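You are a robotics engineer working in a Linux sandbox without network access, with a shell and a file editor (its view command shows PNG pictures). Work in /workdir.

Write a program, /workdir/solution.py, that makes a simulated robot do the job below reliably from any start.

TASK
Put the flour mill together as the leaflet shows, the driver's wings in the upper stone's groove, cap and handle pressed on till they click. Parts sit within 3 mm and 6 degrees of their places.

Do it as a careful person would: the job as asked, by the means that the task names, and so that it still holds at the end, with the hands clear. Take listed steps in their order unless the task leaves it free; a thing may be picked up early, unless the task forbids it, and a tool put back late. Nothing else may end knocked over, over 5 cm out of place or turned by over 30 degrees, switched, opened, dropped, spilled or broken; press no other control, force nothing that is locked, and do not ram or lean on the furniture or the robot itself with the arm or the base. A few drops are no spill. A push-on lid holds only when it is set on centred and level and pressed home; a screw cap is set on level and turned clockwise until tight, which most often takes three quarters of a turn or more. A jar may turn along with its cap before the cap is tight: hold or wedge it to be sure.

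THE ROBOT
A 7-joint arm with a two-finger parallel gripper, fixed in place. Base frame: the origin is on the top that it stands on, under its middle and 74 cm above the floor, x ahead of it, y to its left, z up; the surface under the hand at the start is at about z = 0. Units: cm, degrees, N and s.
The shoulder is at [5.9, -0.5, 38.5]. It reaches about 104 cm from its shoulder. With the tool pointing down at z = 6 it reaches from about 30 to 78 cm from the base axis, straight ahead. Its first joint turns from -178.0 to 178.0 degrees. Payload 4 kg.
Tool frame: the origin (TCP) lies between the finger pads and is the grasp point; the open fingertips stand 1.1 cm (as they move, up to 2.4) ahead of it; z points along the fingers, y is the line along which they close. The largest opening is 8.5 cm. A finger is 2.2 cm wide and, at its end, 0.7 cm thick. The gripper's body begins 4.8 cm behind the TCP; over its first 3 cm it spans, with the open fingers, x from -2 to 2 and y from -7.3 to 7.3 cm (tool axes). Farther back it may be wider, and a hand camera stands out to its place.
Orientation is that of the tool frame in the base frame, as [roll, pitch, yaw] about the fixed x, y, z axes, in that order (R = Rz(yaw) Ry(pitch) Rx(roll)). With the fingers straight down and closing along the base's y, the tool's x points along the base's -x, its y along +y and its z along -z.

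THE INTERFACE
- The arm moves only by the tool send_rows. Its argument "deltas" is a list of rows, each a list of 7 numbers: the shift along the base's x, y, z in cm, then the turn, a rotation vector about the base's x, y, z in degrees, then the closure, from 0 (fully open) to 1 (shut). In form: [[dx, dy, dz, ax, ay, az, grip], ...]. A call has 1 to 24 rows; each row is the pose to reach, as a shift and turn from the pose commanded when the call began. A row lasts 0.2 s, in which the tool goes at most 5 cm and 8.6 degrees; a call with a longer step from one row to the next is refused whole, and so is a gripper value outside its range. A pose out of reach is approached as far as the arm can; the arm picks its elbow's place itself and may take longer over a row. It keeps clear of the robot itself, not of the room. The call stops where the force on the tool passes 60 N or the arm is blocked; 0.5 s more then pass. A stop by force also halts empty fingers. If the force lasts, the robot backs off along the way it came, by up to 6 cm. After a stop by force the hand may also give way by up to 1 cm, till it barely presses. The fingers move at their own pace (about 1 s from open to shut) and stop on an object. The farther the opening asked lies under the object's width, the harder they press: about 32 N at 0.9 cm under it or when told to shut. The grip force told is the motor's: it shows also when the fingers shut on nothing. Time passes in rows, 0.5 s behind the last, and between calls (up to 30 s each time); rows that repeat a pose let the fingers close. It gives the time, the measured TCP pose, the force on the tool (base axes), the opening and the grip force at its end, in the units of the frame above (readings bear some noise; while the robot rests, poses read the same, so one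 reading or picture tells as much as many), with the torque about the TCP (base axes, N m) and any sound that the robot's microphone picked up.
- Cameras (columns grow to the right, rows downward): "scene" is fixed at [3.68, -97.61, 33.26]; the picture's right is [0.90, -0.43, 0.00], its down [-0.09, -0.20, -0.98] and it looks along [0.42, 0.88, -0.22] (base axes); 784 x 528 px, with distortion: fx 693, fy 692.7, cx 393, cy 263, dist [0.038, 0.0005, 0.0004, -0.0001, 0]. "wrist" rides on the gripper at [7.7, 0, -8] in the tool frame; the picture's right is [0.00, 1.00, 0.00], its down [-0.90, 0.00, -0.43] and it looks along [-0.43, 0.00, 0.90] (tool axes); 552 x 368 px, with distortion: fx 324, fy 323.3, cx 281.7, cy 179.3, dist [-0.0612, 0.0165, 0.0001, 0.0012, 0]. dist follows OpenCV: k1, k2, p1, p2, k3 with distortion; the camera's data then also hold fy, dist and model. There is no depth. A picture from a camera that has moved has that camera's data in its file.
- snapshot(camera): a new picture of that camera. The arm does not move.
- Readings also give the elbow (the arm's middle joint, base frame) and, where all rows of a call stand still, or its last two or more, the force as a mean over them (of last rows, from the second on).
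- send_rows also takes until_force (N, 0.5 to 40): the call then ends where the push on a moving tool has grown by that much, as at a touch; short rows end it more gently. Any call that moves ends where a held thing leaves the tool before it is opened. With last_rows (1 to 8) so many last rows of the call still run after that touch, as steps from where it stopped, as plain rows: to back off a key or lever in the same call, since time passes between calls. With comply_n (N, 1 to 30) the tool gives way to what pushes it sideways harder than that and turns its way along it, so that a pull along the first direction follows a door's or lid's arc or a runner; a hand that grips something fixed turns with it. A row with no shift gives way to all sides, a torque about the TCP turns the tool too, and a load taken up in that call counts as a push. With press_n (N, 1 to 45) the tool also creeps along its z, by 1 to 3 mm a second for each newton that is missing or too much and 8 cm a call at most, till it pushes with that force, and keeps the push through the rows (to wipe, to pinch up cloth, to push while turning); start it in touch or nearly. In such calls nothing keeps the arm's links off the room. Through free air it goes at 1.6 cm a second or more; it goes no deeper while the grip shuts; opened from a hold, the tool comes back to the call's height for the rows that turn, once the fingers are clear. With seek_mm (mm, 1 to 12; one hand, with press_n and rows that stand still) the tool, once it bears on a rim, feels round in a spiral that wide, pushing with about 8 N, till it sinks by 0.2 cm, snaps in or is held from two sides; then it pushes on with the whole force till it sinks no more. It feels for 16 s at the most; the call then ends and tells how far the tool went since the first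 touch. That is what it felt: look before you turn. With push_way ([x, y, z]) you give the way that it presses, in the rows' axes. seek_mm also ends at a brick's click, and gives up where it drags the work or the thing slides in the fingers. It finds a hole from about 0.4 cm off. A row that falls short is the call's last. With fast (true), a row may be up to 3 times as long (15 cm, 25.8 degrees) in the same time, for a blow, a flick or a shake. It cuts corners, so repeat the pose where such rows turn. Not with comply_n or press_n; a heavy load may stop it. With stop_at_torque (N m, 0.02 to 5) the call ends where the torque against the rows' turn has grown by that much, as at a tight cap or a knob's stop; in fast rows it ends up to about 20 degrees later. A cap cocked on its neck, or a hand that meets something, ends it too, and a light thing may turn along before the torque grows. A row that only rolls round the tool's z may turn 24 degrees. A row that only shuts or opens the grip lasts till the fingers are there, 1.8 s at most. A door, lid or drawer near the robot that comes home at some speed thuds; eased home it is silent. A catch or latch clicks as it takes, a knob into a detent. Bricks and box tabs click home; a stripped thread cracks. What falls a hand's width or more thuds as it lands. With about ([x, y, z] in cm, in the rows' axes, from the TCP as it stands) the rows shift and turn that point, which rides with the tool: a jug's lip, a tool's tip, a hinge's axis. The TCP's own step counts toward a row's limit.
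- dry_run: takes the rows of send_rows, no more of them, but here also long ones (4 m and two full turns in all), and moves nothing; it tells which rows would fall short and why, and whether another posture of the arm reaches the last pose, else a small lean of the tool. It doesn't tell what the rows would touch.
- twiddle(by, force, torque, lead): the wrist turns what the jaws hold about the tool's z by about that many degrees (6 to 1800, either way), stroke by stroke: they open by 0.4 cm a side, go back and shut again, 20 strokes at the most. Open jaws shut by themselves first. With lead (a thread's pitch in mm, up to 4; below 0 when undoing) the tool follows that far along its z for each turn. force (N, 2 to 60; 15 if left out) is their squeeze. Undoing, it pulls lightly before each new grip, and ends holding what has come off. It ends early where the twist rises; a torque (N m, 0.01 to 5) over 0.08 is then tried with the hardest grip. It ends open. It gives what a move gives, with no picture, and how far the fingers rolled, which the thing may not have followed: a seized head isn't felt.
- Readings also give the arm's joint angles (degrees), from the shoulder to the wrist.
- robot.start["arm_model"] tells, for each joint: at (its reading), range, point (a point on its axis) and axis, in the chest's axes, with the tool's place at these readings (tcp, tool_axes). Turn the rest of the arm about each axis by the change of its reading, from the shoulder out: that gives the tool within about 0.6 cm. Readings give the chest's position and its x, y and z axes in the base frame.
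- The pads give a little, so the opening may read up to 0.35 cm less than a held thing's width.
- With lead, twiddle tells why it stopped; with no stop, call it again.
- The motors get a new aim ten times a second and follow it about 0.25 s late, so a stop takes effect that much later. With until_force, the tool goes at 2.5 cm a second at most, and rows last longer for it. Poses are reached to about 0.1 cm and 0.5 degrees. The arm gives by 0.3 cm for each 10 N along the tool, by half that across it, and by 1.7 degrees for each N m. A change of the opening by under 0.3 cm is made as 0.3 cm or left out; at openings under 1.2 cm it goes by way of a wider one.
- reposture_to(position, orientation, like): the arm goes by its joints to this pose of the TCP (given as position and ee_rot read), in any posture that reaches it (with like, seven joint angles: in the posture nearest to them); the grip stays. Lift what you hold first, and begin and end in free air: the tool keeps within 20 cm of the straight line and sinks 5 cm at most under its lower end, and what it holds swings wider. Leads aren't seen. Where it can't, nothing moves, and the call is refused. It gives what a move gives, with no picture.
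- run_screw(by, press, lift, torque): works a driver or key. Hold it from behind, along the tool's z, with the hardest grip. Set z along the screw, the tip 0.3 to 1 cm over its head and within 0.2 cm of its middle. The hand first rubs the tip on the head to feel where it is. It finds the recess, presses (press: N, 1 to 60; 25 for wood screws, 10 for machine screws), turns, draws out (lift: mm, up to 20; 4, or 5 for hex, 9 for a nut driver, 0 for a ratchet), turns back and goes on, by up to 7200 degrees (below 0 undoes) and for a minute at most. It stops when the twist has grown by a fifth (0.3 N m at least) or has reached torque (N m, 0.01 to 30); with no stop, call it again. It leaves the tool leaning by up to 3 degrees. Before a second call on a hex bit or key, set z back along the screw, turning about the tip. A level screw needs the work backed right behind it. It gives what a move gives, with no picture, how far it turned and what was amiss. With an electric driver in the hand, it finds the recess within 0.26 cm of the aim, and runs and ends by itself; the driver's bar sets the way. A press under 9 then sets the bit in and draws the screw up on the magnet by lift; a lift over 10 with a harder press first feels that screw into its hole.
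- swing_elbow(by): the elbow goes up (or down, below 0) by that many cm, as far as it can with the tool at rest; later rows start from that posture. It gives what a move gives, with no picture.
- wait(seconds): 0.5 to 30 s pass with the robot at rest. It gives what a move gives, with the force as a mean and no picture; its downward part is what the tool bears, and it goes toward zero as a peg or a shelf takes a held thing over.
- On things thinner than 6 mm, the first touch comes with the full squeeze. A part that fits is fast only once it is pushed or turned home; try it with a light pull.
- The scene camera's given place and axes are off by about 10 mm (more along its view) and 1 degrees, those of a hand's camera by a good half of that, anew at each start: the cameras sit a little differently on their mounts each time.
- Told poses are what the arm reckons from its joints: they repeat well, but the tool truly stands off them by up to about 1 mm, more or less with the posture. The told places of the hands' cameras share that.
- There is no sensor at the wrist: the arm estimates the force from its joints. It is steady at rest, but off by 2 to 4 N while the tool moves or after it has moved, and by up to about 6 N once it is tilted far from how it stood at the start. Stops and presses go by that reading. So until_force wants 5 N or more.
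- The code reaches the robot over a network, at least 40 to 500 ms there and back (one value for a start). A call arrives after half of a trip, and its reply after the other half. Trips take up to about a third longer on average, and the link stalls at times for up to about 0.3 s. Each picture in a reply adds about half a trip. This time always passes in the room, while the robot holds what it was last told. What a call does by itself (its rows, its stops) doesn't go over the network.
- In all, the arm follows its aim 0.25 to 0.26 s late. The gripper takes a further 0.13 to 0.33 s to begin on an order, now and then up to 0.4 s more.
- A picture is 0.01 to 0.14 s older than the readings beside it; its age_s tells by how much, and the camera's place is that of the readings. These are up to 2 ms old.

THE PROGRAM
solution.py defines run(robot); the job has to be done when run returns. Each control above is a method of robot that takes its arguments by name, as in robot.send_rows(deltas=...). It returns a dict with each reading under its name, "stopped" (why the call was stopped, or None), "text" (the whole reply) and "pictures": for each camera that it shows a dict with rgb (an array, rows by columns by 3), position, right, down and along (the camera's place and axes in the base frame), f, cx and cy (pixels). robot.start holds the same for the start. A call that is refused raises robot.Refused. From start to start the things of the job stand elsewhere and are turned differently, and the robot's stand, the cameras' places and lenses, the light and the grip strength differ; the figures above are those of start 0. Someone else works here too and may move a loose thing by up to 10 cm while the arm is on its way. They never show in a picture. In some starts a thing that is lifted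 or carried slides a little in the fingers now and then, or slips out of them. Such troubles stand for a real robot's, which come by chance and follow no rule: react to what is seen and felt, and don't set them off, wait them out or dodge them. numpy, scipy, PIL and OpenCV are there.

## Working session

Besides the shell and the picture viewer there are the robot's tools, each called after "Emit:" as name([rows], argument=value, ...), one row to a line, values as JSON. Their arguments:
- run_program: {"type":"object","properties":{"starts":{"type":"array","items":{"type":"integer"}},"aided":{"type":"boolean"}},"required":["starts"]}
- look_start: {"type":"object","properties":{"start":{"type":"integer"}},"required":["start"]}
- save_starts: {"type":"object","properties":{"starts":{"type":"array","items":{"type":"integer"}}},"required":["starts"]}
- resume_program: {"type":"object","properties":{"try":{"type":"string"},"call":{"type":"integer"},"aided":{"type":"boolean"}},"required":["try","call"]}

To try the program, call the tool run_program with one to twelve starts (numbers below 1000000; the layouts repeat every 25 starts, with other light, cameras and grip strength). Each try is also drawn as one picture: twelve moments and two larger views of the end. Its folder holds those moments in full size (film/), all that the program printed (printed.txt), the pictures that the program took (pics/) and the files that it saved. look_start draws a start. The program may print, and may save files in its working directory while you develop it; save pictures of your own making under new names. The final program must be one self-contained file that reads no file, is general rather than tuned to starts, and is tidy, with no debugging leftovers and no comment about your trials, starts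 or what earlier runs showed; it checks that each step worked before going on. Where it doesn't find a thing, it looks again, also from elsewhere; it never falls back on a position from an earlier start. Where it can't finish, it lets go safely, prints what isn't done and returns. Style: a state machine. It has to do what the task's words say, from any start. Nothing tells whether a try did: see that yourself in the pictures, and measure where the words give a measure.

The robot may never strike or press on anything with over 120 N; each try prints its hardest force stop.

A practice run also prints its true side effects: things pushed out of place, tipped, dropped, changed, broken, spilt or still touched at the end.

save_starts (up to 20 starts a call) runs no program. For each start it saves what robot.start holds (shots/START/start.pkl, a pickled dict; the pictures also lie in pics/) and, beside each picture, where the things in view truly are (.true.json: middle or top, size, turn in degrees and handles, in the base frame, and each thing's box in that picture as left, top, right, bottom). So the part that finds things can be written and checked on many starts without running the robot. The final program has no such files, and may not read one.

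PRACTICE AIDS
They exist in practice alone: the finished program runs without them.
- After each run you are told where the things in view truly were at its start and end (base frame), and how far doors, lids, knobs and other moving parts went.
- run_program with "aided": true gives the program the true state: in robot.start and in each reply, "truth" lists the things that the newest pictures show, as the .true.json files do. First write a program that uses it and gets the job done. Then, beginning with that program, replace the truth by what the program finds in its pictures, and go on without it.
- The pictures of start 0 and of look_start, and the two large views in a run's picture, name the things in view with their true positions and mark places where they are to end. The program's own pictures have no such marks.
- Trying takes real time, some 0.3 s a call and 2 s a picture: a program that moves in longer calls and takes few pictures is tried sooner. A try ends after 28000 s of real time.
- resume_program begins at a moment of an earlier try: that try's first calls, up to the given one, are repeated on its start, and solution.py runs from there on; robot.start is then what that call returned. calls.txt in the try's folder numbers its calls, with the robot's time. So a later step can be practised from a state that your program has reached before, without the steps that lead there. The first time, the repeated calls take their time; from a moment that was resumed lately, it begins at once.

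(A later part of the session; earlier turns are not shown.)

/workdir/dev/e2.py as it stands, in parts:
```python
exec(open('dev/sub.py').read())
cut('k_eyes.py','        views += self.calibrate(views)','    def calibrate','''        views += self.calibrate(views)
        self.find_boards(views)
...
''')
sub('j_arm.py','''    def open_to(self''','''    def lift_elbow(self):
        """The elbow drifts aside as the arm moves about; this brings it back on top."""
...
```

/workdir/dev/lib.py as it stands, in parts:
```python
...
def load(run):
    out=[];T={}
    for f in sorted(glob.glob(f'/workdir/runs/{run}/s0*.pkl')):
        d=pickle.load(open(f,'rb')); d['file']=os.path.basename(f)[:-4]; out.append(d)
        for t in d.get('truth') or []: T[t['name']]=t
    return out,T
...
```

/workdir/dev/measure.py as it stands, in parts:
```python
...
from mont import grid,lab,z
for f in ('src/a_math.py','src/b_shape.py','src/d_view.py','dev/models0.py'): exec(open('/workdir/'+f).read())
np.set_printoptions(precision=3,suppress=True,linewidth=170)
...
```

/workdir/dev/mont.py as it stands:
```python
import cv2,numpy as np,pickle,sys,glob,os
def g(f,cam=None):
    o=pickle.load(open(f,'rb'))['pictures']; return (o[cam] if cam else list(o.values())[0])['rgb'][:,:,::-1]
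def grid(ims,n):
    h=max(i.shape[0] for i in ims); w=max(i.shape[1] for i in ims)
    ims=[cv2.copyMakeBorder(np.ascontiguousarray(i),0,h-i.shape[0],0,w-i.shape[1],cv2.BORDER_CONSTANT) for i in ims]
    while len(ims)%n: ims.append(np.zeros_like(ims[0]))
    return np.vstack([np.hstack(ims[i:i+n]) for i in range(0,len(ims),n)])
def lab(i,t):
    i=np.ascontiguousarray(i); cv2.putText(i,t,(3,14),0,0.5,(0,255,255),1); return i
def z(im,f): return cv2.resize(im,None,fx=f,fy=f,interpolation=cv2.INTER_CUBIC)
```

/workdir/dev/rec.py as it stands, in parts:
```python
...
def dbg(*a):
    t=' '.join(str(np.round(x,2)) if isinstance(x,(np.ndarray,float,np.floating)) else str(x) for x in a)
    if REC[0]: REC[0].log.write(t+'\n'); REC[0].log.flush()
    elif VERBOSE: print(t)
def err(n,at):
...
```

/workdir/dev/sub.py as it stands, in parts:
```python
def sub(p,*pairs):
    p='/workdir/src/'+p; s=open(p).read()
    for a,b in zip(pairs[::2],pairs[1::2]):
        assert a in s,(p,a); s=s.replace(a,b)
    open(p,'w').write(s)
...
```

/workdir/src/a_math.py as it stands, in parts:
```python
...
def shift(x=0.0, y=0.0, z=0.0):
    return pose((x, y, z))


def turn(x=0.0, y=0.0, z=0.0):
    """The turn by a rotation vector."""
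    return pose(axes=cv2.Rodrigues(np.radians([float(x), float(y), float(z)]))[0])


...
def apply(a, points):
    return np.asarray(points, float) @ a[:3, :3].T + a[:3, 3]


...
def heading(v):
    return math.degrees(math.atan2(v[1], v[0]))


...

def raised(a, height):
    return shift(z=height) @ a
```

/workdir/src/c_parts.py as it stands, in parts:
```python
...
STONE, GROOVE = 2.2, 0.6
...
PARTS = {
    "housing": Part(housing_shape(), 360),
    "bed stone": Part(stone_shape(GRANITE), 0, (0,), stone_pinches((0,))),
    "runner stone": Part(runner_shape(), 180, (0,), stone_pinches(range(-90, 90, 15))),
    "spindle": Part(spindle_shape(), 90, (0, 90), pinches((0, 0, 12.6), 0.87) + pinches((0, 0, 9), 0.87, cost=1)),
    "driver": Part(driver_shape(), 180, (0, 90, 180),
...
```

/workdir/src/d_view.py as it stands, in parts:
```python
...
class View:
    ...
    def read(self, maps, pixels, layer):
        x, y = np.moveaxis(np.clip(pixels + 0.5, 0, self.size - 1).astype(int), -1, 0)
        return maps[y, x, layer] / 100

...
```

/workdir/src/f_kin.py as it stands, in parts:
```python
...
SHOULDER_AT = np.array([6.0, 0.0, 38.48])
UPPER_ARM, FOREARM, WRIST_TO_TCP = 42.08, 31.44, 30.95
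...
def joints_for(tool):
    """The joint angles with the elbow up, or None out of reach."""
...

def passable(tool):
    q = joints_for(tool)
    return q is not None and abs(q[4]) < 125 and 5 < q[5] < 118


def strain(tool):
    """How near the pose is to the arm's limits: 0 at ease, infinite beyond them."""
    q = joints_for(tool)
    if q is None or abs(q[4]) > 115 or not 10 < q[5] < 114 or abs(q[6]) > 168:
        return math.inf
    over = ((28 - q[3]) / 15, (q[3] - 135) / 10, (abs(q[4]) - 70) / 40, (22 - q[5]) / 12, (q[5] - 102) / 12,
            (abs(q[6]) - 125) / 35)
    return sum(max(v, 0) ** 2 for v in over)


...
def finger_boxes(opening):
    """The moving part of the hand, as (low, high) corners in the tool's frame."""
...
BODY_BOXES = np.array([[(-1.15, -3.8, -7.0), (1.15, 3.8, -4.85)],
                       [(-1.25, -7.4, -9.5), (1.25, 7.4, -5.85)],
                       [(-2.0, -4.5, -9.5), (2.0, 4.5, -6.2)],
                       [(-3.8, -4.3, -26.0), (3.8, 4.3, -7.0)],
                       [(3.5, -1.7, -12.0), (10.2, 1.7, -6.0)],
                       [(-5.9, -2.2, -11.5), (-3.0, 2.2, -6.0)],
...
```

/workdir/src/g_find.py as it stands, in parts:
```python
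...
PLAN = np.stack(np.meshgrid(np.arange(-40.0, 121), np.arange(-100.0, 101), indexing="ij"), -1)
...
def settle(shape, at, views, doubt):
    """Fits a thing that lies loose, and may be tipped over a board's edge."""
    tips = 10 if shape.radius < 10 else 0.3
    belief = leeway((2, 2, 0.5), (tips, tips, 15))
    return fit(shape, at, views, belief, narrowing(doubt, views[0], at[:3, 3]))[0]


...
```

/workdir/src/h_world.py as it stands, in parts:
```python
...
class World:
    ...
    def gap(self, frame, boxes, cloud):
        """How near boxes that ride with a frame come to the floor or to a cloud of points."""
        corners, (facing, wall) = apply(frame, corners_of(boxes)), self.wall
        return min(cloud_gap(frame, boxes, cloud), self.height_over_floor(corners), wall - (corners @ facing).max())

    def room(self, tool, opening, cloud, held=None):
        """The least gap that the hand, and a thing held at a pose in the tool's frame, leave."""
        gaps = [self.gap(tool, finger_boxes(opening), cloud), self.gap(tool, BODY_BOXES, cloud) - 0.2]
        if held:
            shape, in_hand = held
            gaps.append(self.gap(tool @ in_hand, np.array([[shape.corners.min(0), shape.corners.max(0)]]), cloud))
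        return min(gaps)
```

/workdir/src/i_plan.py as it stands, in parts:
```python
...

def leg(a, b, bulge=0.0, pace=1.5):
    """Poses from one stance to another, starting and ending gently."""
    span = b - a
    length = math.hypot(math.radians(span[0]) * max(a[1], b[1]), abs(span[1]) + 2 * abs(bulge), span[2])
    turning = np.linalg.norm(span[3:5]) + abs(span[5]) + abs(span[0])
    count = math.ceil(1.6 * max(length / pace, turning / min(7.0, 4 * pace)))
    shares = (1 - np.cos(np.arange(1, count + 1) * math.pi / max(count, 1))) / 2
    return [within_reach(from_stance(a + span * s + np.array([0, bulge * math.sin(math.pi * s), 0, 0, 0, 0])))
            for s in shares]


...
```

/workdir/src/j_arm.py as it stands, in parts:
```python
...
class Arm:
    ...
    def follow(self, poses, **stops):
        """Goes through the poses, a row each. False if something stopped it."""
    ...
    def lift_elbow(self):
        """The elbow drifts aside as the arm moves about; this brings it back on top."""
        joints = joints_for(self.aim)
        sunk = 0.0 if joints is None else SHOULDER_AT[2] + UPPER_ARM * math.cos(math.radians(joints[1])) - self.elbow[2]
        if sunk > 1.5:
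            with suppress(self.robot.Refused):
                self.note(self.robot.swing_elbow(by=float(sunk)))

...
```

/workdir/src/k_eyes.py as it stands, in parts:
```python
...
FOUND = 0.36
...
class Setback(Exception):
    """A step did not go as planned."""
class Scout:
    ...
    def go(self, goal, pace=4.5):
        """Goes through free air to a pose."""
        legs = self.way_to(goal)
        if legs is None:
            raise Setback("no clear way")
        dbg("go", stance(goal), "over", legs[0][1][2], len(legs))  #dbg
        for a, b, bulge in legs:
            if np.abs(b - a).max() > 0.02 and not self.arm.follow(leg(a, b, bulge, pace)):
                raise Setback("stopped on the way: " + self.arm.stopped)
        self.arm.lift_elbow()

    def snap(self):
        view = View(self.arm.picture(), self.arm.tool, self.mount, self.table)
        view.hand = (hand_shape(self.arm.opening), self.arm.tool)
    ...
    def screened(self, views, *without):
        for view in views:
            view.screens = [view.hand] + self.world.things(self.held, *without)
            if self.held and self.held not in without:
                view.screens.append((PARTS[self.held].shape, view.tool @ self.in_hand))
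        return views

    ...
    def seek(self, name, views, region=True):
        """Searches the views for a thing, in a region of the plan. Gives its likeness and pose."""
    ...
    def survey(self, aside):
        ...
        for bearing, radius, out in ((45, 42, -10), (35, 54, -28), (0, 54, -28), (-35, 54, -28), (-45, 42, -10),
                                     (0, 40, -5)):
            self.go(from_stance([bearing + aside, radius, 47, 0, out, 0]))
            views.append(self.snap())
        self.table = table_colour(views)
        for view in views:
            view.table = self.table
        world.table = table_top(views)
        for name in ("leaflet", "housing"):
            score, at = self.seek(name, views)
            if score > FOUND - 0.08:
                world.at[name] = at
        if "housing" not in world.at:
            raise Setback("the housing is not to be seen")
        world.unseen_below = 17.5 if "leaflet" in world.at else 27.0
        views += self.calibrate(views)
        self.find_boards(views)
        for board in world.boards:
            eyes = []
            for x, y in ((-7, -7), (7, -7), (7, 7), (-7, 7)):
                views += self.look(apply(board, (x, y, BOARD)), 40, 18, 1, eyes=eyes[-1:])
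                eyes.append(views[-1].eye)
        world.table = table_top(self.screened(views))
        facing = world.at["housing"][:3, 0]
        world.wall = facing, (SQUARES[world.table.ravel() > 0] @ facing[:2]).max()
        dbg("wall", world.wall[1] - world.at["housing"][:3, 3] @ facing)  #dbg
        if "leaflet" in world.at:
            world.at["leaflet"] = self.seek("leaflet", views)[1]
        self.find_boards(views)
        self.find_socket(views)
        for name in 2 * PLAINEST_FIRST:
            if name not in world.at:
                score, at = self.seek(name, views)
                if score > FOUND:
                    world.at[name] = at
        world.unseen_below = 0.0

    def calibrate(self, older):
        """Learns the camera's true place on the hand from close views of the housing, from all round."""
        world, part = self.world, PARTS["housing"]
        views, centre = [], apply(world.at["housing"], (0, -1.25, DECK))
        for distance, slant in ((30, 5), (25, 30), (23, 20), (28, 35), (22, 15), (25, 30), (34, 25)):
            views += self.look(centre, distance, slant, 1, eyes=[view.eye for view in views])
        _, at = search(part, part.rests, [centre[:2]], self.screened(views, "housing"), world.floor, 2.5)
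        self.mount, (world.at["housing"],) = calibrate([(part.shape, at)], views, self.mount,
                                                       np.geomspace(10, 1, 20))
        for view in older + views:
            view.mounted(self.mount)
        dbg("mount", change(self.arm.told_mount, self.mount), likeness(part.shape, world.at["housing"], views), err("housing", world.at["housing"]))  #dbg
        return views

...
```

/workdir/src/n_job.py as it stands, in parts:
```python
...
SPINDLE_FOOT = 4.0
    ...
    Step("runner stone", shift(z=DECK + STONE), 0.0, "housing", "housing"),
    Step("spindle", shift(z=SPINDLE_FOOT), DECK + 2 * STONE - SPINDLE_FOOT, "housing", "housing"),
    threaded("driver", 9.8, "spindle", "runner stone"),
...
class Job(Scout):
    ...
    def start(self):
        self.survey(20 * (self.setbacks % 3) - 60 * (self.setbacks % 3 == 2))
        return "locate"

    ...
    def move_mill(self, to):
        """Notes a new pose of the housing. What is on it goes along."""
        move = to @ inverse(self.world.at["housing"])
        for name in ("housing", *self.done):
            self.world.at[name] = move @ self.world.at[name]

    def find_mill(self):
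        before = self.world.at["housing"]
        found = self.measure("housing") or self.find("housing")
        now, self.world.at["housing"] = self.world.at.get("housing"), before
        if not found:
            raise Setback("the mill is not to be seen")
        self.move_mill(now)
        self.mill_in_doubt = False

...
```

```bash
cd /workdir && sed -n 290,530p src/n_job.py; cat dev/rec.py dev/sub.py dev/off.py
```

```text
        raise Setback("it does not go in")

    def let_go(self):
        arm, name = self.arm, self.held
        self.world.at[name] = arm.tool @ self.in_hand
        arm.open_to(self.target.opening)
        self.held = None
        arm.move_by(way_up(arm.tool) * max(5.0, self.entry * self.way[2] + 1.0), 0.8)
        arm.open_to(FULL_OPENING)

    def release(self):
        self.let_go()
        return "locate" if self.parking else self.step.finish

    def put_back(self):
        """Frees the hand, so as to look for the mill afresh."""
        self.target, self.parking, self.drop, self.mill_in_doubt = self.source, True, 0.0, True
        self.setbacks += 1
        return "carry"

    def proud(self):
        """How far from its seat the part is thought to be."""
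        return (self.world.at[self.step.name] - self.track(0))[:3, 3] @ self.way

    def best_pushers(self, choices, opening):
        """Of several sets of tool poses, given in the frame of the seated part, the set that suits the arm best."""
        home, cloud, spin = self.track(0), self.world.cloud(self.step.name), self.arm.stance()[5]

        def cost(tool):
            return effort(tool) + 10 * max(1.0 - self.world.room(tool, opening, cloud), 0) + abs(stance(tool)[5] - spin) / 200

        return min(([home @ each for each in choice] for choice in choices), key=lambda tools: sum(map(cost, tools)))

    def rock(self):
        """Works the snug hoop down over the stones, with the open fingertips on one side and the other in turn."""
        arm, edge = self.arm, shift(-1.1, 0, fingertip(FULL_OPENING))
        tools = self.best_pushers([[turn(z=yaw + side) @ shift(3.5, 0, 5.4) @ turn(y=25) @ edge @ turn(z=side + spin) @ DOWN
                                    for side in (0, 180)] for yaw in range(0, 180, 15) for spin in (0, 180)], FULL_OPENING)
        sides, gains, lead = [self.proud()] * 2, [1.0, 1.0], 1.0
        for k in range(MOST_PUSHES):
            side = k % 2
            self.go(raised(tools[side], max(sides) + 1.4))
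            arm.line(raised(tools[side], max(min(sides) - lead, -1.1)), 0.3, until_force=36)
            height = (arm.tool - tools[side])[2, 3]
            dbg("  rock", height, arm.force)  #dbg
            gains[side], sides[side] = sides[side] - height, height
            lead += 0.2 * (gains[side] < 0.4)
            arm.move_by(Z * 2.5, 0.8)
            self.world.at["hoop"] = self.track(max(*sides, 0))
            if max(gains) < 0.15 and (max(sides) < 0.2 or lead > 2.2):
                break
        return "check"

    def click(self):
        """Presses the part home with the shut fingertips, harder each time, till it clicks."""
        arm, top = self.arm, PARTS[self.step.name].shape.corners[:, 2].max()
        tool, = self.best_pushers([[shift(z=top + fingertip(0)) @ turn(z=yaw) @ DOWN] for yaw in range(0, 360, 15)], 0)
        arm.open_to(0)
        self.go(raised(tool, self.proud() + 1.4))
        arm.line(raised(tool, -1.0), 0.2, until_force=TOUCH)
        dbg("  touch", (arm.tool - tool)[2, 3], arm.force, arm.clicks)  #dbg
        for force in (9, 13, 17, 21, 26, 31, 38, 45):
            if not self.clicked:
                arm.follow([arm.aim] * 6, press_n=force)
                dbg("  press", force, (arm.tool - tool)[2, 3], arm.force, arm.clicks)  #dbg
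        self.world.at[self.step.name] = self.track(max((arm.tool - tool)[2, 3], 0))
        arm.move_by(Z * 5, 0.8)
        arm.open_to(FULL_OPENING)
        return "check"

    def shut(self):
        """Pushes the drawer in by its knob, with the side of the shut fingers."""
        arm = self.arm
        tool, = self.best_pushers([[shift(0, -3.4, 0.7) @ turn(x=lean) @ turn(z=yaw) @ DOWN @ shift(z=-fingertip(0))]
                                   for lean in (0, 10, 20) for yaw in (-90, 90)], 0)
        arm.open_to(0)
        self.go(pose(self.way * (self.proud() + 1.6)) @ tool)
        arm.line(pose(self.way * -0.8) @ tool, 0.2, until_force=TOUCH)
        dbg("  touch", (arm.tool - tool)[:3, 3] @ self.way, arm.force, arm.clicks)  #dbg
        self.world.at["drawer"] = self.track(max((arm.tool - tool)[:3, 3] @ self.way, 0))
        arm.move_by(self.way * 2, 0.8)
        arm.move_by(Z * 6)
        arm.open_to(FULL_OPENING)
        return self.next_look

    def check(self):
        """Looks whether the part sits in its place."""
        name, world = self.step.name, self.world
        shape, left_at = PARTS[name].shape, world.at[name]
        world.at[name] = self.track(0)
        centre = apply(world.at[name], shape.middle)
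        if "spindle" in self.done + [name] and name != "drawer":
            centre = (centre + apply(world.at["spindle"], (0, 0, SPINDLE_LENGTH))) / 2
        views = self.look(centre, 22, 38, 3, name)
        self.see_mill(views)
        views, seat, guesses = self.screened(views, name), self.track(0), []
        for height in np.arange(0, self.entry + 1, 0.4):
            moves = lattice(0.6, 0.15)
            scores = likeness(shape, self.track(height), views, moves, 0.1)
            guesses.append((scores.max(), pose(moves[scores.argmax()]) @ self.track(height)))
        starts = [left_at, seat] + [at for _, at in sorted(guesses, key=lambda guess: -guess[0])[:2]]
        fits = [fit(shape, at, views, leeway(0.3, 3), (3, 2, 2, 1.5, 1.5, 1, 1))[0] for at in starts]
        score, at = max(((likeness(shape, at, views)[0], at) for at in fits), key=lambda guess: guess[0])
        world.at[name] = at
        if "spindle" in self.done + [name]:
            self.see_spindle(views, 1.0)
            dbg("spindle", change(np.eye(4), inverse(world.at["housing"]) @ world.at["spindle"]), err("spindle", world.at["spindle"]))  #dbg
        dbg("check", score, self.misfit(self.step), err(name, at)); show("check", views, shape, at, [(PARTS["spindle"].shape, world.at["spindle"])])  #dbg
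        if score < FOUND - 0.08:
            world.at[name] = left_at
            raise Setback("it is not on the mill")
        return self.verdict()

    def verdict(self):
        """Says how to go on from where the part was just seen."""
        step = self.step
        aside, height = self.misfit(step)
        if step.finish == "click":
            home = self.clicked
        else:
            home = height < 0.35 and aside < (0.2 if step.finish == "shut" else 1.3)
        if not home:
            self.setbacks += 1
            if self.setbacks > MOST_SETBACKS:
                return "give_up"
            beside = np.linalg.norm((self.track(self.proud()) - self.world.at[step.name])[:3, 3])
            return step.finish if step.finish != "check" and beside < 1.2 and self.proud() < step.snug else "plan"
        if step.name == "runner stone" and self.wants_nudge(step):
            return "straighten"
        self.done.append(step.name)
        self.setbacks, self.shunned = 0, []
        self.world.pile = DECK + STONE * min(len(self.done), 2)
        return "locate"

    def true_place(self, step, at):
        """Of the poses in which a part is in its place, the nearest to a pose."""
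        seat, period = self.world.at["housing"] @ step.seat, PARTS[step.name].period
        yaw = heading((inverse(seat) @ at)[:3, 0])
        return seat @ turn(z=yaw - wrap(yaw, period) if period else yaw)

    def misfit(self, step):
        """How far any point of a part is beside its place, and how far above or below."""
        at, corners = self.world.at[step.name], PARTS[step.name].shape.corners
        off = apply(at, corners) - apply(self.true_place(step, at), corners)
        return np.array([np.linalg.norm(off[:, :2], axis=1).max(), np.abs(off[:, 2]).max()])

    def wants_nudge(self, step):
        return self.misfit(step)[0] > 0.22 and self.nudges[step.name] < MOST_NUDGES

    def straighten(self):
        """Pinches a part that is on but out of true, and slides it to its place."""
        step, world = self.step, self.world
        self.nudges[step.name] += 1
        site = Site(world, PARTS[step.name], world.at[step.name], world.cloud(step.name))
        _, self.grip, self.source, self.target = best_move(site, site, self.shunned)
        if self.grip is None:
            return self.next_look
        dbg("plan", self.grip.cost, self.grip.tool[:3, 3], self.source.cost, stance(self.source.tool), self.source.opening)  #dbg
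        self.grasp(5.0)
        self.see_held()
        at = self.arm.tool @ self.in_hand
        move = change(at, self.true_place(step, at)) * (1, 1, 0, 0, 0, 1)
        self.arm.line(nudged(self.arm.tool, move, at[:3, 3]), 0.1, until_force=TOUCH)
        dbg("nudged", move, self.arm.force, self.arm.stopped)  #dbg
        self.let_go()
        return self.next_look

    def inspect(self):
        """Looks the whole mill over, and has what is out of true set right."""
        world, steps = self.world, {step.name: step for step in STEPS}
        views = self.look(apply(world.at["housing"], (1.5, -1.5, 13)), 27, 35, 3)
        views += self.look(apply(world.at["housing"], (0, FRONT, 6)), 26, 40, 1, "drawer")
        self.see_mill(views)
        astray = []
        for name in ("hoop", "hopper", "bar", "crank", "cap", "handle", "drawer"):
            shape, seen = PARTS[name].shape, self.screened(views, name)
            at = self.mill_frame("crank") @ steps[name].seat if name in ("cap", "handle") else world.at[name]
            at = best_turn(shape, at, seen, 12) if name in ("bar", "crank") else at
            world.at[name] = fit(shape, at, seen, leeway(0.3, (1, 1, 3)), (3, 2, 2, 1.5, 1.5, 1, 1))[0]
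            dbg("inspect", name, likeness(shape, world.at[name], seen), self.misfit(steps[name]), err(name, world.at[name]))  #dbg
            if self.misfit(steps[name]).max() > 0.5 or likeness(shape, world.at[name], seen)[0] < 0.12:
                astray.append(name)
        show("inspect", views, PARTS["hopper"].shape + PARTS["housing"].shape.moved(shift(z=-11)), world.at["hopper"], [(PARTS[n].shape, world.at[n]) for n in ("bar", "crank", "cap", "handle", "drawer")])  #dbg
        for name, state in (("bar", "straighten"), ("cap", "straighten"), ("handle", "straighten"), ("drawer", "shut")):
            if self.wants_nudge(steps[name]):
                self.step = steps[name]
                self.nudges[name] += state == "shut"
                return state
        print("Not quite in place: " + ", ".join(astray) if astray else "The mill is put together.")
        return "end"

    def lift_clear(self):
        """Takes the held part back out the way it went in."""
        if self.way[2] < 0.5 and self.height() < self.entry + 0.5:
            self.arm.line(self.track(self.entry + HOVER) @ inverse(self.in_hand), 0.6, until_force=15)
        self.arm.move_by(Z * np.clip(self.entry + HOVER + SLIDE - self.height(), 2, 16), 0.6, until_force=15)

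    def back_off(self):
        """Gets the empty fingers clear of whatever they were at."""
        arm = self.arm
        if self.grip and arm.opening < FULL_OPENING - 0.5:
            arm.open_to(max(arm.opening, min(self.grip.width + 0.8, FULL_OPENING)))
            arm.move_by(way_up(arm.tool) * 6, 0.8, until_force=15)
        arm.open_to(FULL_OPENING)

    def recover(self):
        """Gets the hand clear after a setback, and goes on from what it has or has not in its fingers."""
        if self.world.unseen_below:
            return "start"
        at = self.arm.tool @ self.in_hand if self.held else None
        if self.held and self.holding():
            if not self.parking and self.on_mill(at) and -0.7 < self.height() < self.step.snug:
                return "release"
            self.lift_clear()
            return "carry" if self.parking or self.setbacks % 2 or self.on_mill(self.source.at) else "put_back"
        self.held = None
        self.back_off()
        if at is None:
            return "locate"
        self.world.at[self.step.name] = raised(at, self.world.ledge(at[None, :3, 3])[0] - at[2, 3])
        return self.next_look if self.on_mill(at) else "locate"

    def give_up(self):
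        """Sets down what it holds, gets clear, and tells what is left."""
        with suppress(Setback, self.arm.robot.Refused):
            if self.held and self.holding():
                with suppress(Setback):
                    self.lift_clear()
                    self.go(raised(self.source.at, self.entry + HOVER) @ inverse(self.in_hand), 3.0)
                self.arm.move_by(Z * (1 - self.arm.tool[2, 3]), 0.4, until_force=TOUCH)
                self.let_go()
            self.back_off()
        print("Not done:", ", ".join(step.name for step in STEPS[len(self.done):]) or "the last look over the mill")
        return "end"


def run(robot):
    robot = REC[0] = Rec(robot)  #dbg
    if RESUME: return resume(robot)  #dbg
    Job(robot).run()

import pickle, time, os
TN={'housing':'flour mill housing','bed stone':'bed stone','runner stone':'runner stone','hoop':'wooden hoop','hopper':'hopper','driver':'winged driver','bar':'bearing bar','crank':'mill crank','cap':'spindle cap','handle':'crank handle','spring':'short spring','spindle':'spindle','drawer':'flour drawer','leaflet':'flour mill leaflet','board1':'hopper board','board2':'millstone board'}
class Rec:
    """dev proxy: logs calls, keeps pictures with readings"""
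    def __init__(s,robot,n=0):
        s._r=robot; s.start=robot.start; s.Refused=robot.Refused; s.n=n; s.last=robot.start; s.log=open('log.txt','w'); s.tag=''; s.truth={t['name']:t for t in robot.start.get('truth',None) or []}; s.pic=None; s.wall={}
    def __getattr__(s,name):
        f=getattr(s._r,name)
        def call(**kw):
            t0=time.time(); o=f(**kw); s.n+=1; s.wall[name]=s.wall.get(name,0)+time.time()-t0
            for t in o.get('truth',[]) or []: s.truth[t['name']]=t
            if name=='snapshot':
                d={k:v for k,v in s.last.items() if k not in('pictures','truth','text')}; d['pictures']=o['pictures']; d['truth']=o.get('truth'); d['tag']=s.tag
                pickle.dump(d,open(f's{s.n:04d}.pkl','wb')); s.pic=s.n
                s.log.write(f'  [{s.n}] snap\n')
            elif name!='dry_run':
                s.last=o; extra=[l for l in o['text'].split('\n') if l.split(':')[0] not in ('t','position','ee_rot','contact_force','wrist_torque','grip_width','grasp_force','joint angles','elbow','chest position','chest axes',"joints allow a turn about the tool's z of")]
                kk=' '.join(f"{k}={np.round(v,2).tolist()}" if k!='deltas' else f"{len(v)}x{np.round(v[-1],2).tolist()}".replace(' ','') for k,v in kw.items())
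                s.log.write(f"  [{s.n}] {name if name!='send_rows' else ''} {kk} p={o['position']} F={o['contact_force']} w={o['grip_width']} q={[round(a) for a in o['joint angles']]} {o['stopped'] or ''} {extra or ''}\n".replace(', ',','))
            s.log.flush()
            return o
        return call
REC=[None]; VERBOSE=False
np.set_printoptions(precision=2,suppress=True,linewidth=200)
def dbg(*a):
    t=' '.join(str(np.round(x,2)) if isinstance(x,(np.ndarray,float,np.floating)) else str(x) for x in a)
    if REC[0]: REC[0].log.write(t+'\n'); REC[0].log.flush()
    elif VERBOSE: print(t)
def err(n,at):
    if at is None: return 'none'
    c=apply(at,PARTS[n].shape.middle); s=f"at {c.round(2)} yaw {heading(at[:3,0]):.1f} tilt {angle(at[:3,2],Z):.1f}"
    T=REC[0].truth if REC[0] else {}
    ts=[T[TN[k]] for k in ([n] if n!='board' else ['board1','board2']) if TN[k] in T]
    if ts:
        t=min(ts,key=lambda t:np.linalg.norm(c-t['centre'])); d=c-t['centre']; p=PARTS[n].period
        if n=='board': d[2]=0
        s+=f" ERR {d.round(2)} y{wrap(heading(at[:3,0])-t['yaw'],p) if p else 0:.1f} t{angle(at[:3,2],Z)-t['tilt']:.0f}"+(' ***' if np.linalg.norm(d)>0.6 else '')
    return s
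def draw(v,items,f=1.0,crop=None,size=330):
    im=np.clip(v.rgb[:,:,::-1],0,255).astype(np.uint8); P=[v.pixels(outline(sh,at,v,4)[0]) for sh,at in items]
    if crop is not None:
        px=np.clip(v.pixels(apply(items[crop][1],items[crop][0].corners)),0,v.size); lo=px.min(0);hi=px.max(0); c=(lo+hi)/2; h=min(max(hi-lo)/2+20,260); s=size/(2*h)
        M=np.array([[s,0,size/2-s*c[0]],[0,s,size/2-s*c[1]]]); im=cv2.warpAffine(im,M,(size,size),flags=cv2.INTER_CUBIC)
    else:
        M=np.array([[f,0,(f-1)/2],[0,f,(f-1)/2]]); im=np.ascontiguousarray(cv2.resize(im,None,fx=f,fy=f,interpolation=cv2.INTER_CUBIC))
    for i,px in enumerate(P):
        for p in px@M[:,:2].T+M[:,2]: cv2.circle(im,tuple(np.round(p*16).astype(int)),11,[(0,255,0),(255,0,255),(255,255,0),(255,0,0)][i%4],-1,cv2.LINE_AA,4)
    return im
def show(tag,views,shape,at,more=()):
    if not REC[0] or at is None: return
    for k,v in enumerate(views):
        im=draw(v,[(shape,at),*more],crop=0,size=400); cv2.putText(im,f'{REC[0].n} {tag}',(3,14),0,0.5,(0,255,255),1); cv2.imwrite(f'o{REC[0].n:04d}_{tag.replace(" ","_")}_{k}.jpg',im)
def checkpoint(job,state):
    REC[0].log.write(f"  [time] {time.strftime('%T')} cpu {time.process_time():.0f} sim {REC[0].last['t']:.0f} "+' '.join(f'{k} {v:.0f}' for k,v in REC[0].wall.items())+'\n')
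    d={k:v for k,v in job.__dict__.items() if k not in('arm','world')}
    for k,v in d.items():
        if isinstance(v,tuple) and hasattr(v,'_fields'): d[k]=('NT',type(v).__name__,tuple(v))
    d['shunned']=[]
    w={k:v for k,v in job.world.__dict__.items() if k!='shapes'}; a={k:v for k,v in job.arm.__dict__.items() if k!='robot'}
    pickle.dump((state,d,w,a,REC[0].truth),open(f'ck{REC[0].n:04d}.pkl','wb'))
def resume(robot):
    state,d,w,a,T=pickle.load(open(f'/workdir/runs/{RESUME[0]}/ck{RESUME[1]:04d}.pkl','rb')); robot.n=RESUME[1]; robot.truth={**T,**robot.truth}
    robot.start={**robot.start,'pictures':{'wrist':dict(position=X,right=X,down=Y,along=Z)}}
    job=Job(robot); job.world.__dict__.update(w); job.arm.__dict__.update(a); job.arm.robot=robot
    for k,v in d.items(): setattr(job,k,globals()[v[1]](*v[2]) if isinstance(v,tuple) and len(v)==3 and v[0]=='NT' else v)
    if 'step' not in d: job.step=STEPS[len(job.done)]
    if 'experiment' in globals(): return experiment(job,state)
    job.run(RESUME[2] if len(RESUME)>2 else state)
def sub(p,*pairs):
    p='/workdir/src/'+p; s=open(p).read()
    for a,b in zip(pairs[::2],pairs[1::2]):
        assert a in s,(p,a); s=s.replace(a,b)
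    open(p,'w').write(s)
def cut(p,a,b,new):
    p='/workdir/src/'+p; s=open(p).read(); i=s.index(a); j=s.index(b,i+1) if b else len(s)
    open(p,'w').write(s[:i]+new+s[j:])
import sys; sys.path.insert(0,'dev')
exec(open('dev/lib.py').read())
class R: pass
def state(run,n):
    ck=max(int(f[-8:-4]) for f in glob.glob(f'runs/{run}/ck*') if int(f[-8:-4])<n)
    return pickle.load(open(f'runs/{run}/ck{ck:04d}.pkl','rb'))
def V(run,n):
    st,d,w,a,T=state(run,n)
    D=pickle.load(open(f'runs/{run}/s{n:04d}.pkl','rb')); c=D['pictures']['wrist']; v=View(c,campose(c)@inverse(a['told_mount']),d['mount'],d['table']); v.hand=(hand_shape(D['grip_width']),v.tool); v.screens=[v.hand]; v.truth={t['name']:t for t in D.get('truth') or []}; return v
def terr(name,at,v):
    t=v.truth.get(TN[name]); c=apply(at,PARTS[name].shape.middle)
    return 'no truth' if not t else f"{(c-t['centre']).round(2)} y{wrap(heading(at[:,0])-t['yaw'],PARTS[name].period or 1):.1f} tilt {angle(at[:3,2],Z):.1f}/{t['tilt']}"
def world_of(run,n):
    st,d,w,a,T=state(run,n); W=World(); W.__dict__.update(w); return W,d,T
def survey_of(run):
    fs=sorted(glob.glob(f'runs/{run}/ck*')); st,d,w,a,T=pickle.load(open(fs[1],'rb')); n1=int(fs[1][-8:-4]); vs=[]
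    for f in sorted(glob.glob(f'runs/{run}/s0*.pkl')):
        if int(f[-8:-4])>n1: break
        D=pickle.load(open(f,'rb')); c=D['pictures']['wrist']; v=View(c,campose(c)@inverse(a['told_mount']),d['mount'],d['table']); v.hand=(hand_shape(D['grip_width']),v.tool); v.screens=[v.hand]; vs.append(v)
    W=World(); W.__dict__.update(w); S=Scout.__new__(Scout); S.world=W; S.held=None; S.passed_over=(); S.mount=d['mount']; S.table=d['table']
    class F: truth=T; log=sys.stdout; n=0
    REC[0]=F; return S,vs,T
```

```bash
cd /workdir && cat dev/t27.py dev/lib.py dev/x_drop.py dev/sm.sh; python - <<'E'
import pickle,glob,numpy as np
for s in range(13):
    d=pickle.load(open(f'shots/{s}/start.pkl','rb')); m=d['arm_model']
    print(s,d['chest position'],d['position'], [np.round(j['point'],2).tolist() for j in (m['joints'] if 'joints' in m else [])][:2])
E
grep -l "left the" runs/02[5-9]*/log.txt | head -30
```

```text
exec(open('/workdir/dev/off.py').read())
import re
ims=[]
for r in ('029_start11','028_start2','029_start4','029_start9'):
    L=open(f'runs/{r}/log.txt').read(); i=L.index('== align cap'); n=int(re.search(r'\[(\d+)\] snap',L[i:]).group(1)); v=V(r,n); st,d,w,a,T=state(r,n)
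    at=v.tool@d['in_hand']; sh=PARTS['cap'].shape; ims.append(draw(v,[(sh,at)],crop=0,size=400)); ims.append(cv2.imread(f'runs/{r}/o{n:04d}_held_0.jpg'))
    m=v.materials[...,BRASS].astype(np.float32)*2.5; w=copy.copy(v); w.rgb=np.dstack([m]*3); ims.append(draw(w,[(sh,at)],crop=0,size=400))
cv2.imwrite('tmp/m.png',grid([cv2.resize(i,(300,300)) for i in ims],3))
import glob,pickle,os,sys,json,time
for _f in sorted(glob.glob('/workdir/src/[a-m]_*.py')): exec(compile(open(_f).read(),_f,'exec'))
exec(open('/workdir/dev/rec.py').read()); VERBOSE=True
from mont import grid,lab,z as zoom
NOM=pose([7.68,0.01,-8.1],turn(y=-25.5)[:3,:3]@np.array([[0,-1,0],[1,0,0],[0,0,1.]]))
def tool_of(r): return pose(r['position'],Rotation.from_euler('xyz',r['ee_rot'],degrees=True).as_matrix())
def campose(c): return pose(c['position'],np.c_[c['right'],c['down'],c['along']])
TN={'housing':'flour mill housing','bed stone':'bed stone','runner stone':'runner stone','hoop':'wooden hoop','hopper':'hopper','driver':'winged driver','bar':'bearing bar','crank':'mill crank','cap':'spindle cap','handle':'crank handle','spring':'short spring','spindle':'spindle','drawer':'flour drawer','leaflet':'flour mill leaflet','board1':'hopper board','board2':'millstone board'}
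SURVEY=[0,1,2,3,4,6,7,8,9,11]
def load(run):
    out=[];T={}
    for f in sorted(glob.glob(f'/workdir/runs/{run}/s0*.pkl')):
        d=pickle.load(open(f,'rb')); d['file']=os.path.basename(f)[:-4]; out.append(d)
        for t in d.get('truth') or []: T[t['name']]=t
    return out,T
SHAPES={k:p.shape for k,p in PARTS.items()}
HAND=hand_shape(8.52)
def mkviews(D,mount):
    vs=[]
    for d in D:
        c=d['pictures']['wrist']; v=View(c,campose(c)@inverse(NOM),mount,None); v.hand=(hand_shape(d['grip_width']),v.tool); v.screens=[v.hand]; v.tag=d['tag']; v.name=d['file']; vs.append(v)
    t=table_colour(vs[:3])
    for v in vs: v.table=t
    return vs

import random
STARTS={0:[45.59,14.47],1:[29.88,-29.64],2:[50.48,-19.94],3:[54.19,4.38],4:[39.75,39.48],5:[42.3,10.24],6:[50.41,-8.68],7:[50.74,-19.37],8:[54.15,-14.93],9:[27.38,35.66],10:[45.99,2.12],11:[49.54,-22.46],12:[53.87,7.32]}
def which(robot): return min(STARTS,key=lambda s:np.linalg.norm(np.array(STARTS[s])-robot.start['position'][:2]))
def let_fall(job,share):
    legs=job.way_to(within_reach(raised(job.track(job.entry+HOVER),SLIDE)@inverse(job.in_hand)))
    if legs is None: raise Setback('no clear way (lab)')
    poses=[p for a,b,bulge in legs if np.abs(b-a).max()>0.02 for p in leg(a,b,bulge,3.0)]; k=int(len(poses)*share); arm=job.arm
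    if not arm.follow(poses[:k]): return
    arm.closure=float(np.clip(1-(job.grip.width+1.5)/FULL_OPENING,0,1)); arm.follow(poses[k:k+4]); dbg('LAB fall',job.held,(arm.tool@job.in_hand)[:3,3]); arm.open_to(0)
def lab(job,seed):
    rng=random.Random(seed); job.start(); job.passed_over=('housing',); steps=STEPS[2:]+STEPS[:2]
    for step in steps[seed%3:]+steps[:seed%3]:
        job.step=step; job.shunned=[]; name=step.name
        for k in range(3):
            dbg('==','locate',name); checkpoint(job,'locate')
            try:
                how='measure' if name in job.world.at and job.measure(name) else 'find' if job.find(name) else None
                t=REC[0].truth.get(TN[name],{}); dbg('LAB',name,k,how,err(name,job.world.at.get(name)),'TRUE',t.get('centre'),t.get('tilt'))
                if not how: break
                dbg('==','plan',name); checkpoint(job,'plan'); job.plan()
                if k==2: break
                job.pick(); let_fall(job,rng.uniform(0.05,0.6))
                job.recover()
            except (Setback,job.arm.robot.Refused) as e:
                dbg('LAB !!',name,k,e); job.recover()
def run(robot):
    robot=REC[0]=Rec(robot); s=which(robot); job=Job(robot)
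    if s in LAB: lab(job,s+SEED)
    else: job.run()
#!/bin/bash
# usage: sm.sh RUN : setbacks and oddities per start
for d in $(ls -d /workdir/runs/$1* | sort -V); do
  f=$d/log.txt; echo "#### $(basename $d): $(tail -1 $d/printed.txt | cut -c1-50) | $(grep '\[time' $f | tail -1 | cut -c10-)"
  awk '/^== /{st=$2; p=$0; sub(/^== [a-z_]* /,"",p)} /^!!/{sub(/!! setback /,""); print "  "p": "substr($0,1,70)} /\*\*\*/{print "  "substr($0,1,24)"... far from truth"} /^plan.*True$/{print "  "p": parks"} /descend/{n[p]++} /^== straighten/{print "  nudge "p} /^== put_back/{print "  put_back "p} END{s=""; for(k in n) if(n[k]>2) s=s" "k":"n[k]; if(s) print "  pecks"s}' $f | grep -v 'seek leaflet\|seek housing' | uniq -c | sed 's,^ *1 ,,' | head -14
done
0 [0.0, 0.01, 38.46] [45.59, 14.47, 29.94] []
1 [0.01, 0.01, 38.47] [29.88, -29.64, 33.71] []
2 [-0.01, 0.01, 38.49] [50.48, -19.94, 28.52] []
3 [0.01, -0.01, 38.49] [54.19, 4.38, 34.65] []
4 [-0.0, -0.01, 38.49] [39.75, 39.48, 29.54] []
5 [0.02, -0.01, 38.48] [42.3, 10.24, 34.53] []
6 [0.01, 0.01, 38.47] [50.41, -8.68, 31.68] []
7 [0.01, 0.02, 38.49] [50.74, -19.37, 32.91] []
8 [0.01, -0.01, 38.47] [54.15, -14.93, 30.12] []
9 [0.01, -0.01, 38.48] [27.38, 35.66, 34.99] []
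10 [0.01, -0.01, 38.5] [45.99, 2.12, 36.61] []
11 [0.01, -0.0, 38.46] [49.54, -22.46, 31.96] []
12 [0.0, -0.01, 38.49] [53.87, 7.32, 32.45] []
runs/025_start7/log.txt
runs/028_start0/log.txt
runs/028_start5/log.txt
runs/029_start2/log.txt
runs/029_start4/log.txt
runs/029_start7/log.txt
runs/029_start8/log.txt
```

```bash
cd /workdir && for r in runs/028_start* runs/029_start{1,3,4,9,11}; do echo $r; grep -h "^!!" $r/log.txt | cut -c1-130 | sort | uniq -c; done; nproc; free -g | head -2
```

```text
runs/028_start0
      1 !! setback carry stopped on the way: stopped in row 12: the held thing left the tool; the commanded pose is now the measured one
      1 !! setback carry stopped on the way: stopped in row 13: the held thing left the tool; the commanded pose is now the measured one
runs/028_start1
      6 !! setback plan no grip will do
runs/028_start10
      1 !! setback insert it does not go in
      1 !! setback plan no grip will do
runs/028_start11
      6 !! setback locate it is not to be seen
      2 !! setback pick the fingers met something
runs/028_start12
      1 !! setback pick it has moved
      5 !! setback plan no grip will do
runs/028_start2
      1 !! setback check it is not on the mill
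      1 !! setback pick it has moved
runs/028_start3
      6 !! setback plan no grip will do
runs/028_start4
      6 !! setback plan no grip will do
runs/028_start5
      1 !! setback pick it is not in the fingers
runs/028_start6
      4 !! setback locate it is not to be seen
      2 !! setback locate stopped on the way: it fell short
runs/028_start8
runs/028_start9
      6 !! setback plan no grip will do
runs/029_start1
      1 !! setback locate it is not to be seen
      1 !! setback locate stopped on the way: stopped in row 15: the arm was blocked (hand on something outside); the commanded pose is no
      2 !! setback locate stopped on the way: stopped in row 6: the arm was blocked (hand on something outside); the commanded pose is now
      1 !! setback locate stopped on the way: stopped in row 6: the arm was blocked; the commanded pose is now the measured one
      2 !! setback pick it has moved
runs/029_start3
      5 !! setback insert it does not go in
runs/029_start4
      1 !! setback carry stopped on the way: stopped in row 15: the held thing left the tool; the commanded pose is now the measured one
      1 !! setback pick it is not in the fingers
runs/029_start9
      3 !! setback insert it does not go in
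      1 !! setback locate it is not to be seen
      1 !! setback pick stopped on the way: stopped in row 24: the arm was blocked (forearm on something outside); the commanded pose is n
runs/029_start11
      1 !! setback check it is not on the mill
2
               total        used        free      shared  buff/cache   available
Mem:               3           0           3           0           0           3
```

```bash
cd /workdir && cp -r src tmp/src_029 && cat > tmp/e1.py <<'E'
exec(open('/workdir/dev/sub.py').read())
sub('a_math.py','''def raised(a, height):
    return shift(z=height) @ a
''','''def raised(a, height):
    return shift(z=height) @ a


def on_table(a):
    """The pose, stood level on the table."""
    return shift(*a[:2, 3]) @ turn(z=heading(a[:3, 0]))
''')
sub('k_eyes.py','''calibrate([(part.shape, at)], views, self.mount,
                                                       np.geomspace(10, 1, 20))''','''calibrate([(part.shape, on_table(at))], views, self.mount,
                                                       np.geomspace(10, 1, 20))''',
'''        for name in ("leaflet", "housing"):
            score, at = self.seek(name, views)
            if score > FOUND - 0.08:
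                world.at[name] = at
        if "housing" not in world.at:
            raise Setback("the housing is not to be seen")
        world.unseen_below = 17.5 if "leaflet" in world.at else 27.0
''','''        region = True
        for name in ("housing", "leaflet"):
            score, at = self.seek(name, views, region)
            if score < FOUND - 0.08:
                raise Setback(f"the {name} is not to be seen")
            world.at[name], region = at, np.linalg.norm(PLAN - at[:2, 3], axis=2) < 45
        world.unseen_below = 17.5
''',
'''        if "leaflet" in world.at:
            world.at["leaflet"] = self.seek("leaflet", views)[1]
''','''        world.at["leaflet"] = settle(PARTS["leaflet"].shape, world.at["leaflet"], self.screened(views, "leaflet"), 1.5)
        dbg("leaflet", err("leaflet", world.at["leaflet"]))  #dbg
''',
'''        for a, b, bulge in legs:
            if np.abs(b - a).max() > 0.02 and not self.arm.follow(leg(a, b, bulge, pace)):
                raise Setback("stopped on the way: " + self.arm.stopped)
        self.arm.lift_elbow()
''','''        for a, b, bulge in legs:
            pieces = math.ceil(abs(b[5] - a[5]) / 70 + 1e-6) if np.abs(b - a).max() > 0.02 else 0
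            for k in range(pieces):
                if not self.arm.follow(leg(a, b, bulge, pace, k / pieces, 1 / pieces)):
                    raise Setback("stopped on the way: " + self.arm.stopped)
                self.arm.lift_elbow()
''')
sub('i_plan.py','''def leg(a, b, bulge=0.0, pace=1.5):
    """Poses from one stance to another, starting and ending gently."""''','''def leg(a, b, bulge=0.0, pace=1.5, begin=0.0, piece=1.0):
    """Poses along a piece of the way from one stance to another, starting and ending gently."""''',
'''    count = math.ceil(1.6 * max(length / pace, turning / min(7.0, 4 * pace)))
    shares = (1 - np.cos(np.arange(1, count + 1) * math.pi / max(count, 1))) / 2
''','''    count = math.ceil(1.6 * piece * max(length / pace, turning / min(7.0, 4 * pace)))
    shares = begin + piece * (1 - np.cos(np.arange(1, count + 1) * math.pi / max(count, 1))) / 2
''')
sub('f_kin.py','''    return q is not None and abs(q[4]) < 125 and 5 < q[5] < 118''','''    return q is not None and abs(q[0]) < 88 and abs(q[4]) < 125 and 5 < q[5] < 118''',
'''    if q is None or abs(q[4]) > 115 or not 10 < q[5] < 114 or abs(q[6]) > 168:
        return math.inf
    over = ((28 - q[3]) / 15, (q[3] - 135) / 10, (abs(q[4]) - 70) / 40, (22 - q[5]) / 12, (q[5] - 102) / 12,
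            (abs(q[6]) - 125) / 35)''','''    if q is None or abs(q[0]) > 82 or abs(q[4]) > 115 or not 10 < q[5] < 114 or abs(q[6]) > 168:
        return math.inf
    over = ((abs(q[0]) - 60) / 20, (28 - q[3]) / 15, (q[3] - 135) / 10, (abs(q[4]) - 70) / 40, (22 - q[5]) / 12,
            (q[5] - 102) / 12, (abs(q[6]) - 125) / 35)''',
'''def passable(tool):''','''def elbow_for(tool):
    q = joints_for(tool)
    return SHOULDER_AT if q is None else SHOULDER_AT + apply(turn(z=q[0]) @ turn(y=q[1]), Z * UPPER_ARM)


def passable(tool):''')
sub('h_world.py','''        gaps = [self.gap(tool, finger_boxes(opening), cloud), self.gap(tool, BODY_BOXES, cloud) - 0.2]
''','''        facing, wall = self.wall
        gaps = [self.gap(tool, finger_boxes(opening), cloud), self.gap(tool, BODY_BOXES, cloud) - 0.2,
                wall - elbow_for(tool) @ facing - 9.0]
''')
sub('j_arm.py','''        joints = joints_for(self.aim)
        sunk = 0.0 if joints is None else SHOULDER_AT[2] + UPPER_ARM * math.cos(math.radians(joints[1])) - self.elbow[2]
''','''        sunk = (elbow_for(self.aim) - self.elbow)[2]
''')
sub('n_job.py','''DECK + 2 * STONE - SPINDLE_FOOT, "housing", "housing"),''','''DECK + 2 * STONE - SPINDLE_FOOT, "housing", "housing", snug=2.6),''',
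'''        self.move_mill(now)
        self.mill_in_doubt''','''        self.move_mill(now if now[:3, 0] @ before[:3, 0] > 0 else now @ shift(y=-2.5) @ turn(z=180))
        self.mill_in_doubt''')
E
python tmp/e1.py; grep -h "forearm\|blocked" runs/029_start{1,9}/log.txt | cut -c1-260; cat dev/t24.py dev/t26.py
```

```text
  [675]  21x[-35.57,-40.2,-15.85,-19.39,22.96,-31.06,0.0] p=[42.79,24.75,19.1] F=[2.0,-0.2,-0.2] w=8.55 q=[17,32,-20,111,14,31,-81] stopped in row 15: the arm was blocked (hand on something outside); the commanded pose is now the measured one ['stops so far: 1
!! setback locate stopped on the way: stopped in row 15: the arm was blocked (hand on something outside); the commanded pose is now the measured one
  [677]  10x[-18.75,-15.51,-6.2,-15.13,16.71,-6.57,0.0] p=[43.09,24.0,19.12] F=[4.1,0.8,-0.8] w=8.61 q=[21,31,-15,113,14,29,-84] stopped in row 6: the arm was blocked; the commanded pose is now the measured one ['stops so far: 2','stopped in row 6: the arm was
!! setback locate stopped on the way: stopped in row 6: the arm was blocked; the commanded pose is now the measured one
  [679]  9x[-19.05,-14.76,-6.22,-13.63,19.08,-3.93,0.0] p=[43.13,23.34,19.25] F=[1.3,-0.2,-1.6] w=8.52 q=[21,29,-13,117,11,23,-83] stopped in row 6: the arm was blocked (hand on something outside); the commanded pose is now the measured one ['stops so far: 3',
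!! setback locate stopped on the way: stopped in row 6: the arm was blocked (hand on something outside); the commanded pose is now the measured one
  [681]  9x[-19.09,-14.1,-6.35,-15.93,21.56,-1.34,0.0] p=[43.16,22.94,19.38] F=[0.2,-0.9,0.3] w=8.52 q=[20,27,-12,123,11,13,-84] stopped in row 6: the arm was blocked (hand on something outside); the commanded pose is now the measured one ['stops so far: 4','s
!! setback locate stopped on the way: stopped in row 6: the arm was blocked (hand on something outside); the commanded pose is now the measured one
  [1069]  24x[-0.84,0.55,-0.86,23.22,-24.19,-121.4,0.0] p=[38.66,41.91,10.18] F=[1.2,0.2,0.8] w=8.51 q=[92,63,52,90,-35,46,-55] stopped in row 24: the arm was blocked (forearm on something outside); the commanded pose is now the measured one ['the forearm lean
!! setback pick stopped on the way: stopped in row 24: the arm was blocked (forearm on something outside); the commanded pose is now the measured one
exec(open('/workdir/dev/off.py').read())
for s in sys.argv[1:]:
    S,vs,T=survey_of(f'028_start{s}'); W=S.world; found=dict(W.at); W.at={'stand':np.eye(4)}; boards=W.boards; W.boards=[]; out=[]; REC[0].log=open('/dev/null','w')
    def rep(name,score,at): 
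        e=err(name,at); out.append(f"{name[:4]} {score:.2f}"+(' '+e.split('ERR')[-1] if '***' in e or at is None else ''))
    for name in ('leaflet','housing'):
        sc,at=S.seek(name,vs[:6]); rep(name,sc,at); W.at[name]=found[name]
    for k in range(2):
        sc,at=S.seek('board',vs[:13]); rep('board',sc,at); W.boards.append(at)
    old=W.boards; W.boards=[]
    for k in range(2):
        sc,at=S.seek('board',vs); rep('board',sc,at); W.boards.append(at)
    print(s,' | '.join(out))
exec(open('/workdir/dev/off.py').read())
for run in sys.argv[1:]:
    S,vs,T=survey_of(run); W=S.world; found=dict(W.at); W.at={'stand':np.eye(4)}; boards=W.boards; W.boards=[]; out=[]; REC[0].log=open('/dev/null','w')
    told=state(run,99999)[3]['told_mount']
    for v in vs: v.mounted(told)
    W.table=table_top(vs[:6])
    sc,at=S.seek('housing',vs[:6]); W.at['housing']=at; out.append(f'h{sc:.2f}')
    sc,lf=S.seek('leaflet',vs[:6],np.linalg.norm(PLAN-at[:2,3],axis=2)<45); W.at['leaflet']=lf; out.append(f'l{sc:.2f} {np.linalg.norm(lf[:2,3]-T[TN["leaflet"]]["centre"][:2]):.1f}')
    part=PARTS['housing']; views=S.screened(vs[6:13],'housing'); centre=apply(at,(0,-1.25,DECK)); mount=told
    for rnd in range(2):
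        _,at=search(part,part.rests,[centre[:2]],views,W.floor,2.5)
        at=shift(*at[:2,3])@turn(z=heading(at[:3,0]))
        mount,(at,)=calibrate([(part.shape,at)],views,mount,np.geomspace(10,1,20))
        for v in vs: v.mounted(mount)
        out.append(f"{change(told,mount).round(2)} {likeness(part.shape,at,views)[0]:.3f} {err('housing',at).split('ERR')[1]}")
    W.at['housing']=at; W.boards=boards; zs=[]
    for n in ('hopper','bed stone','driver','drawer'):
        if n in found:
            a=found[n]; sh=PARTS[n].shape; near=clearest(S.screened(vs,n),sh,a,5); a=settle(sh,a,near,0.6); zs.append(apply(a,sh.middle)-T[TN[n]]['centre'])
    print(run[2:].replace('_start','/'),' '.join(out).replace('  ',' '),np.mean(zs,0).round(2))
```

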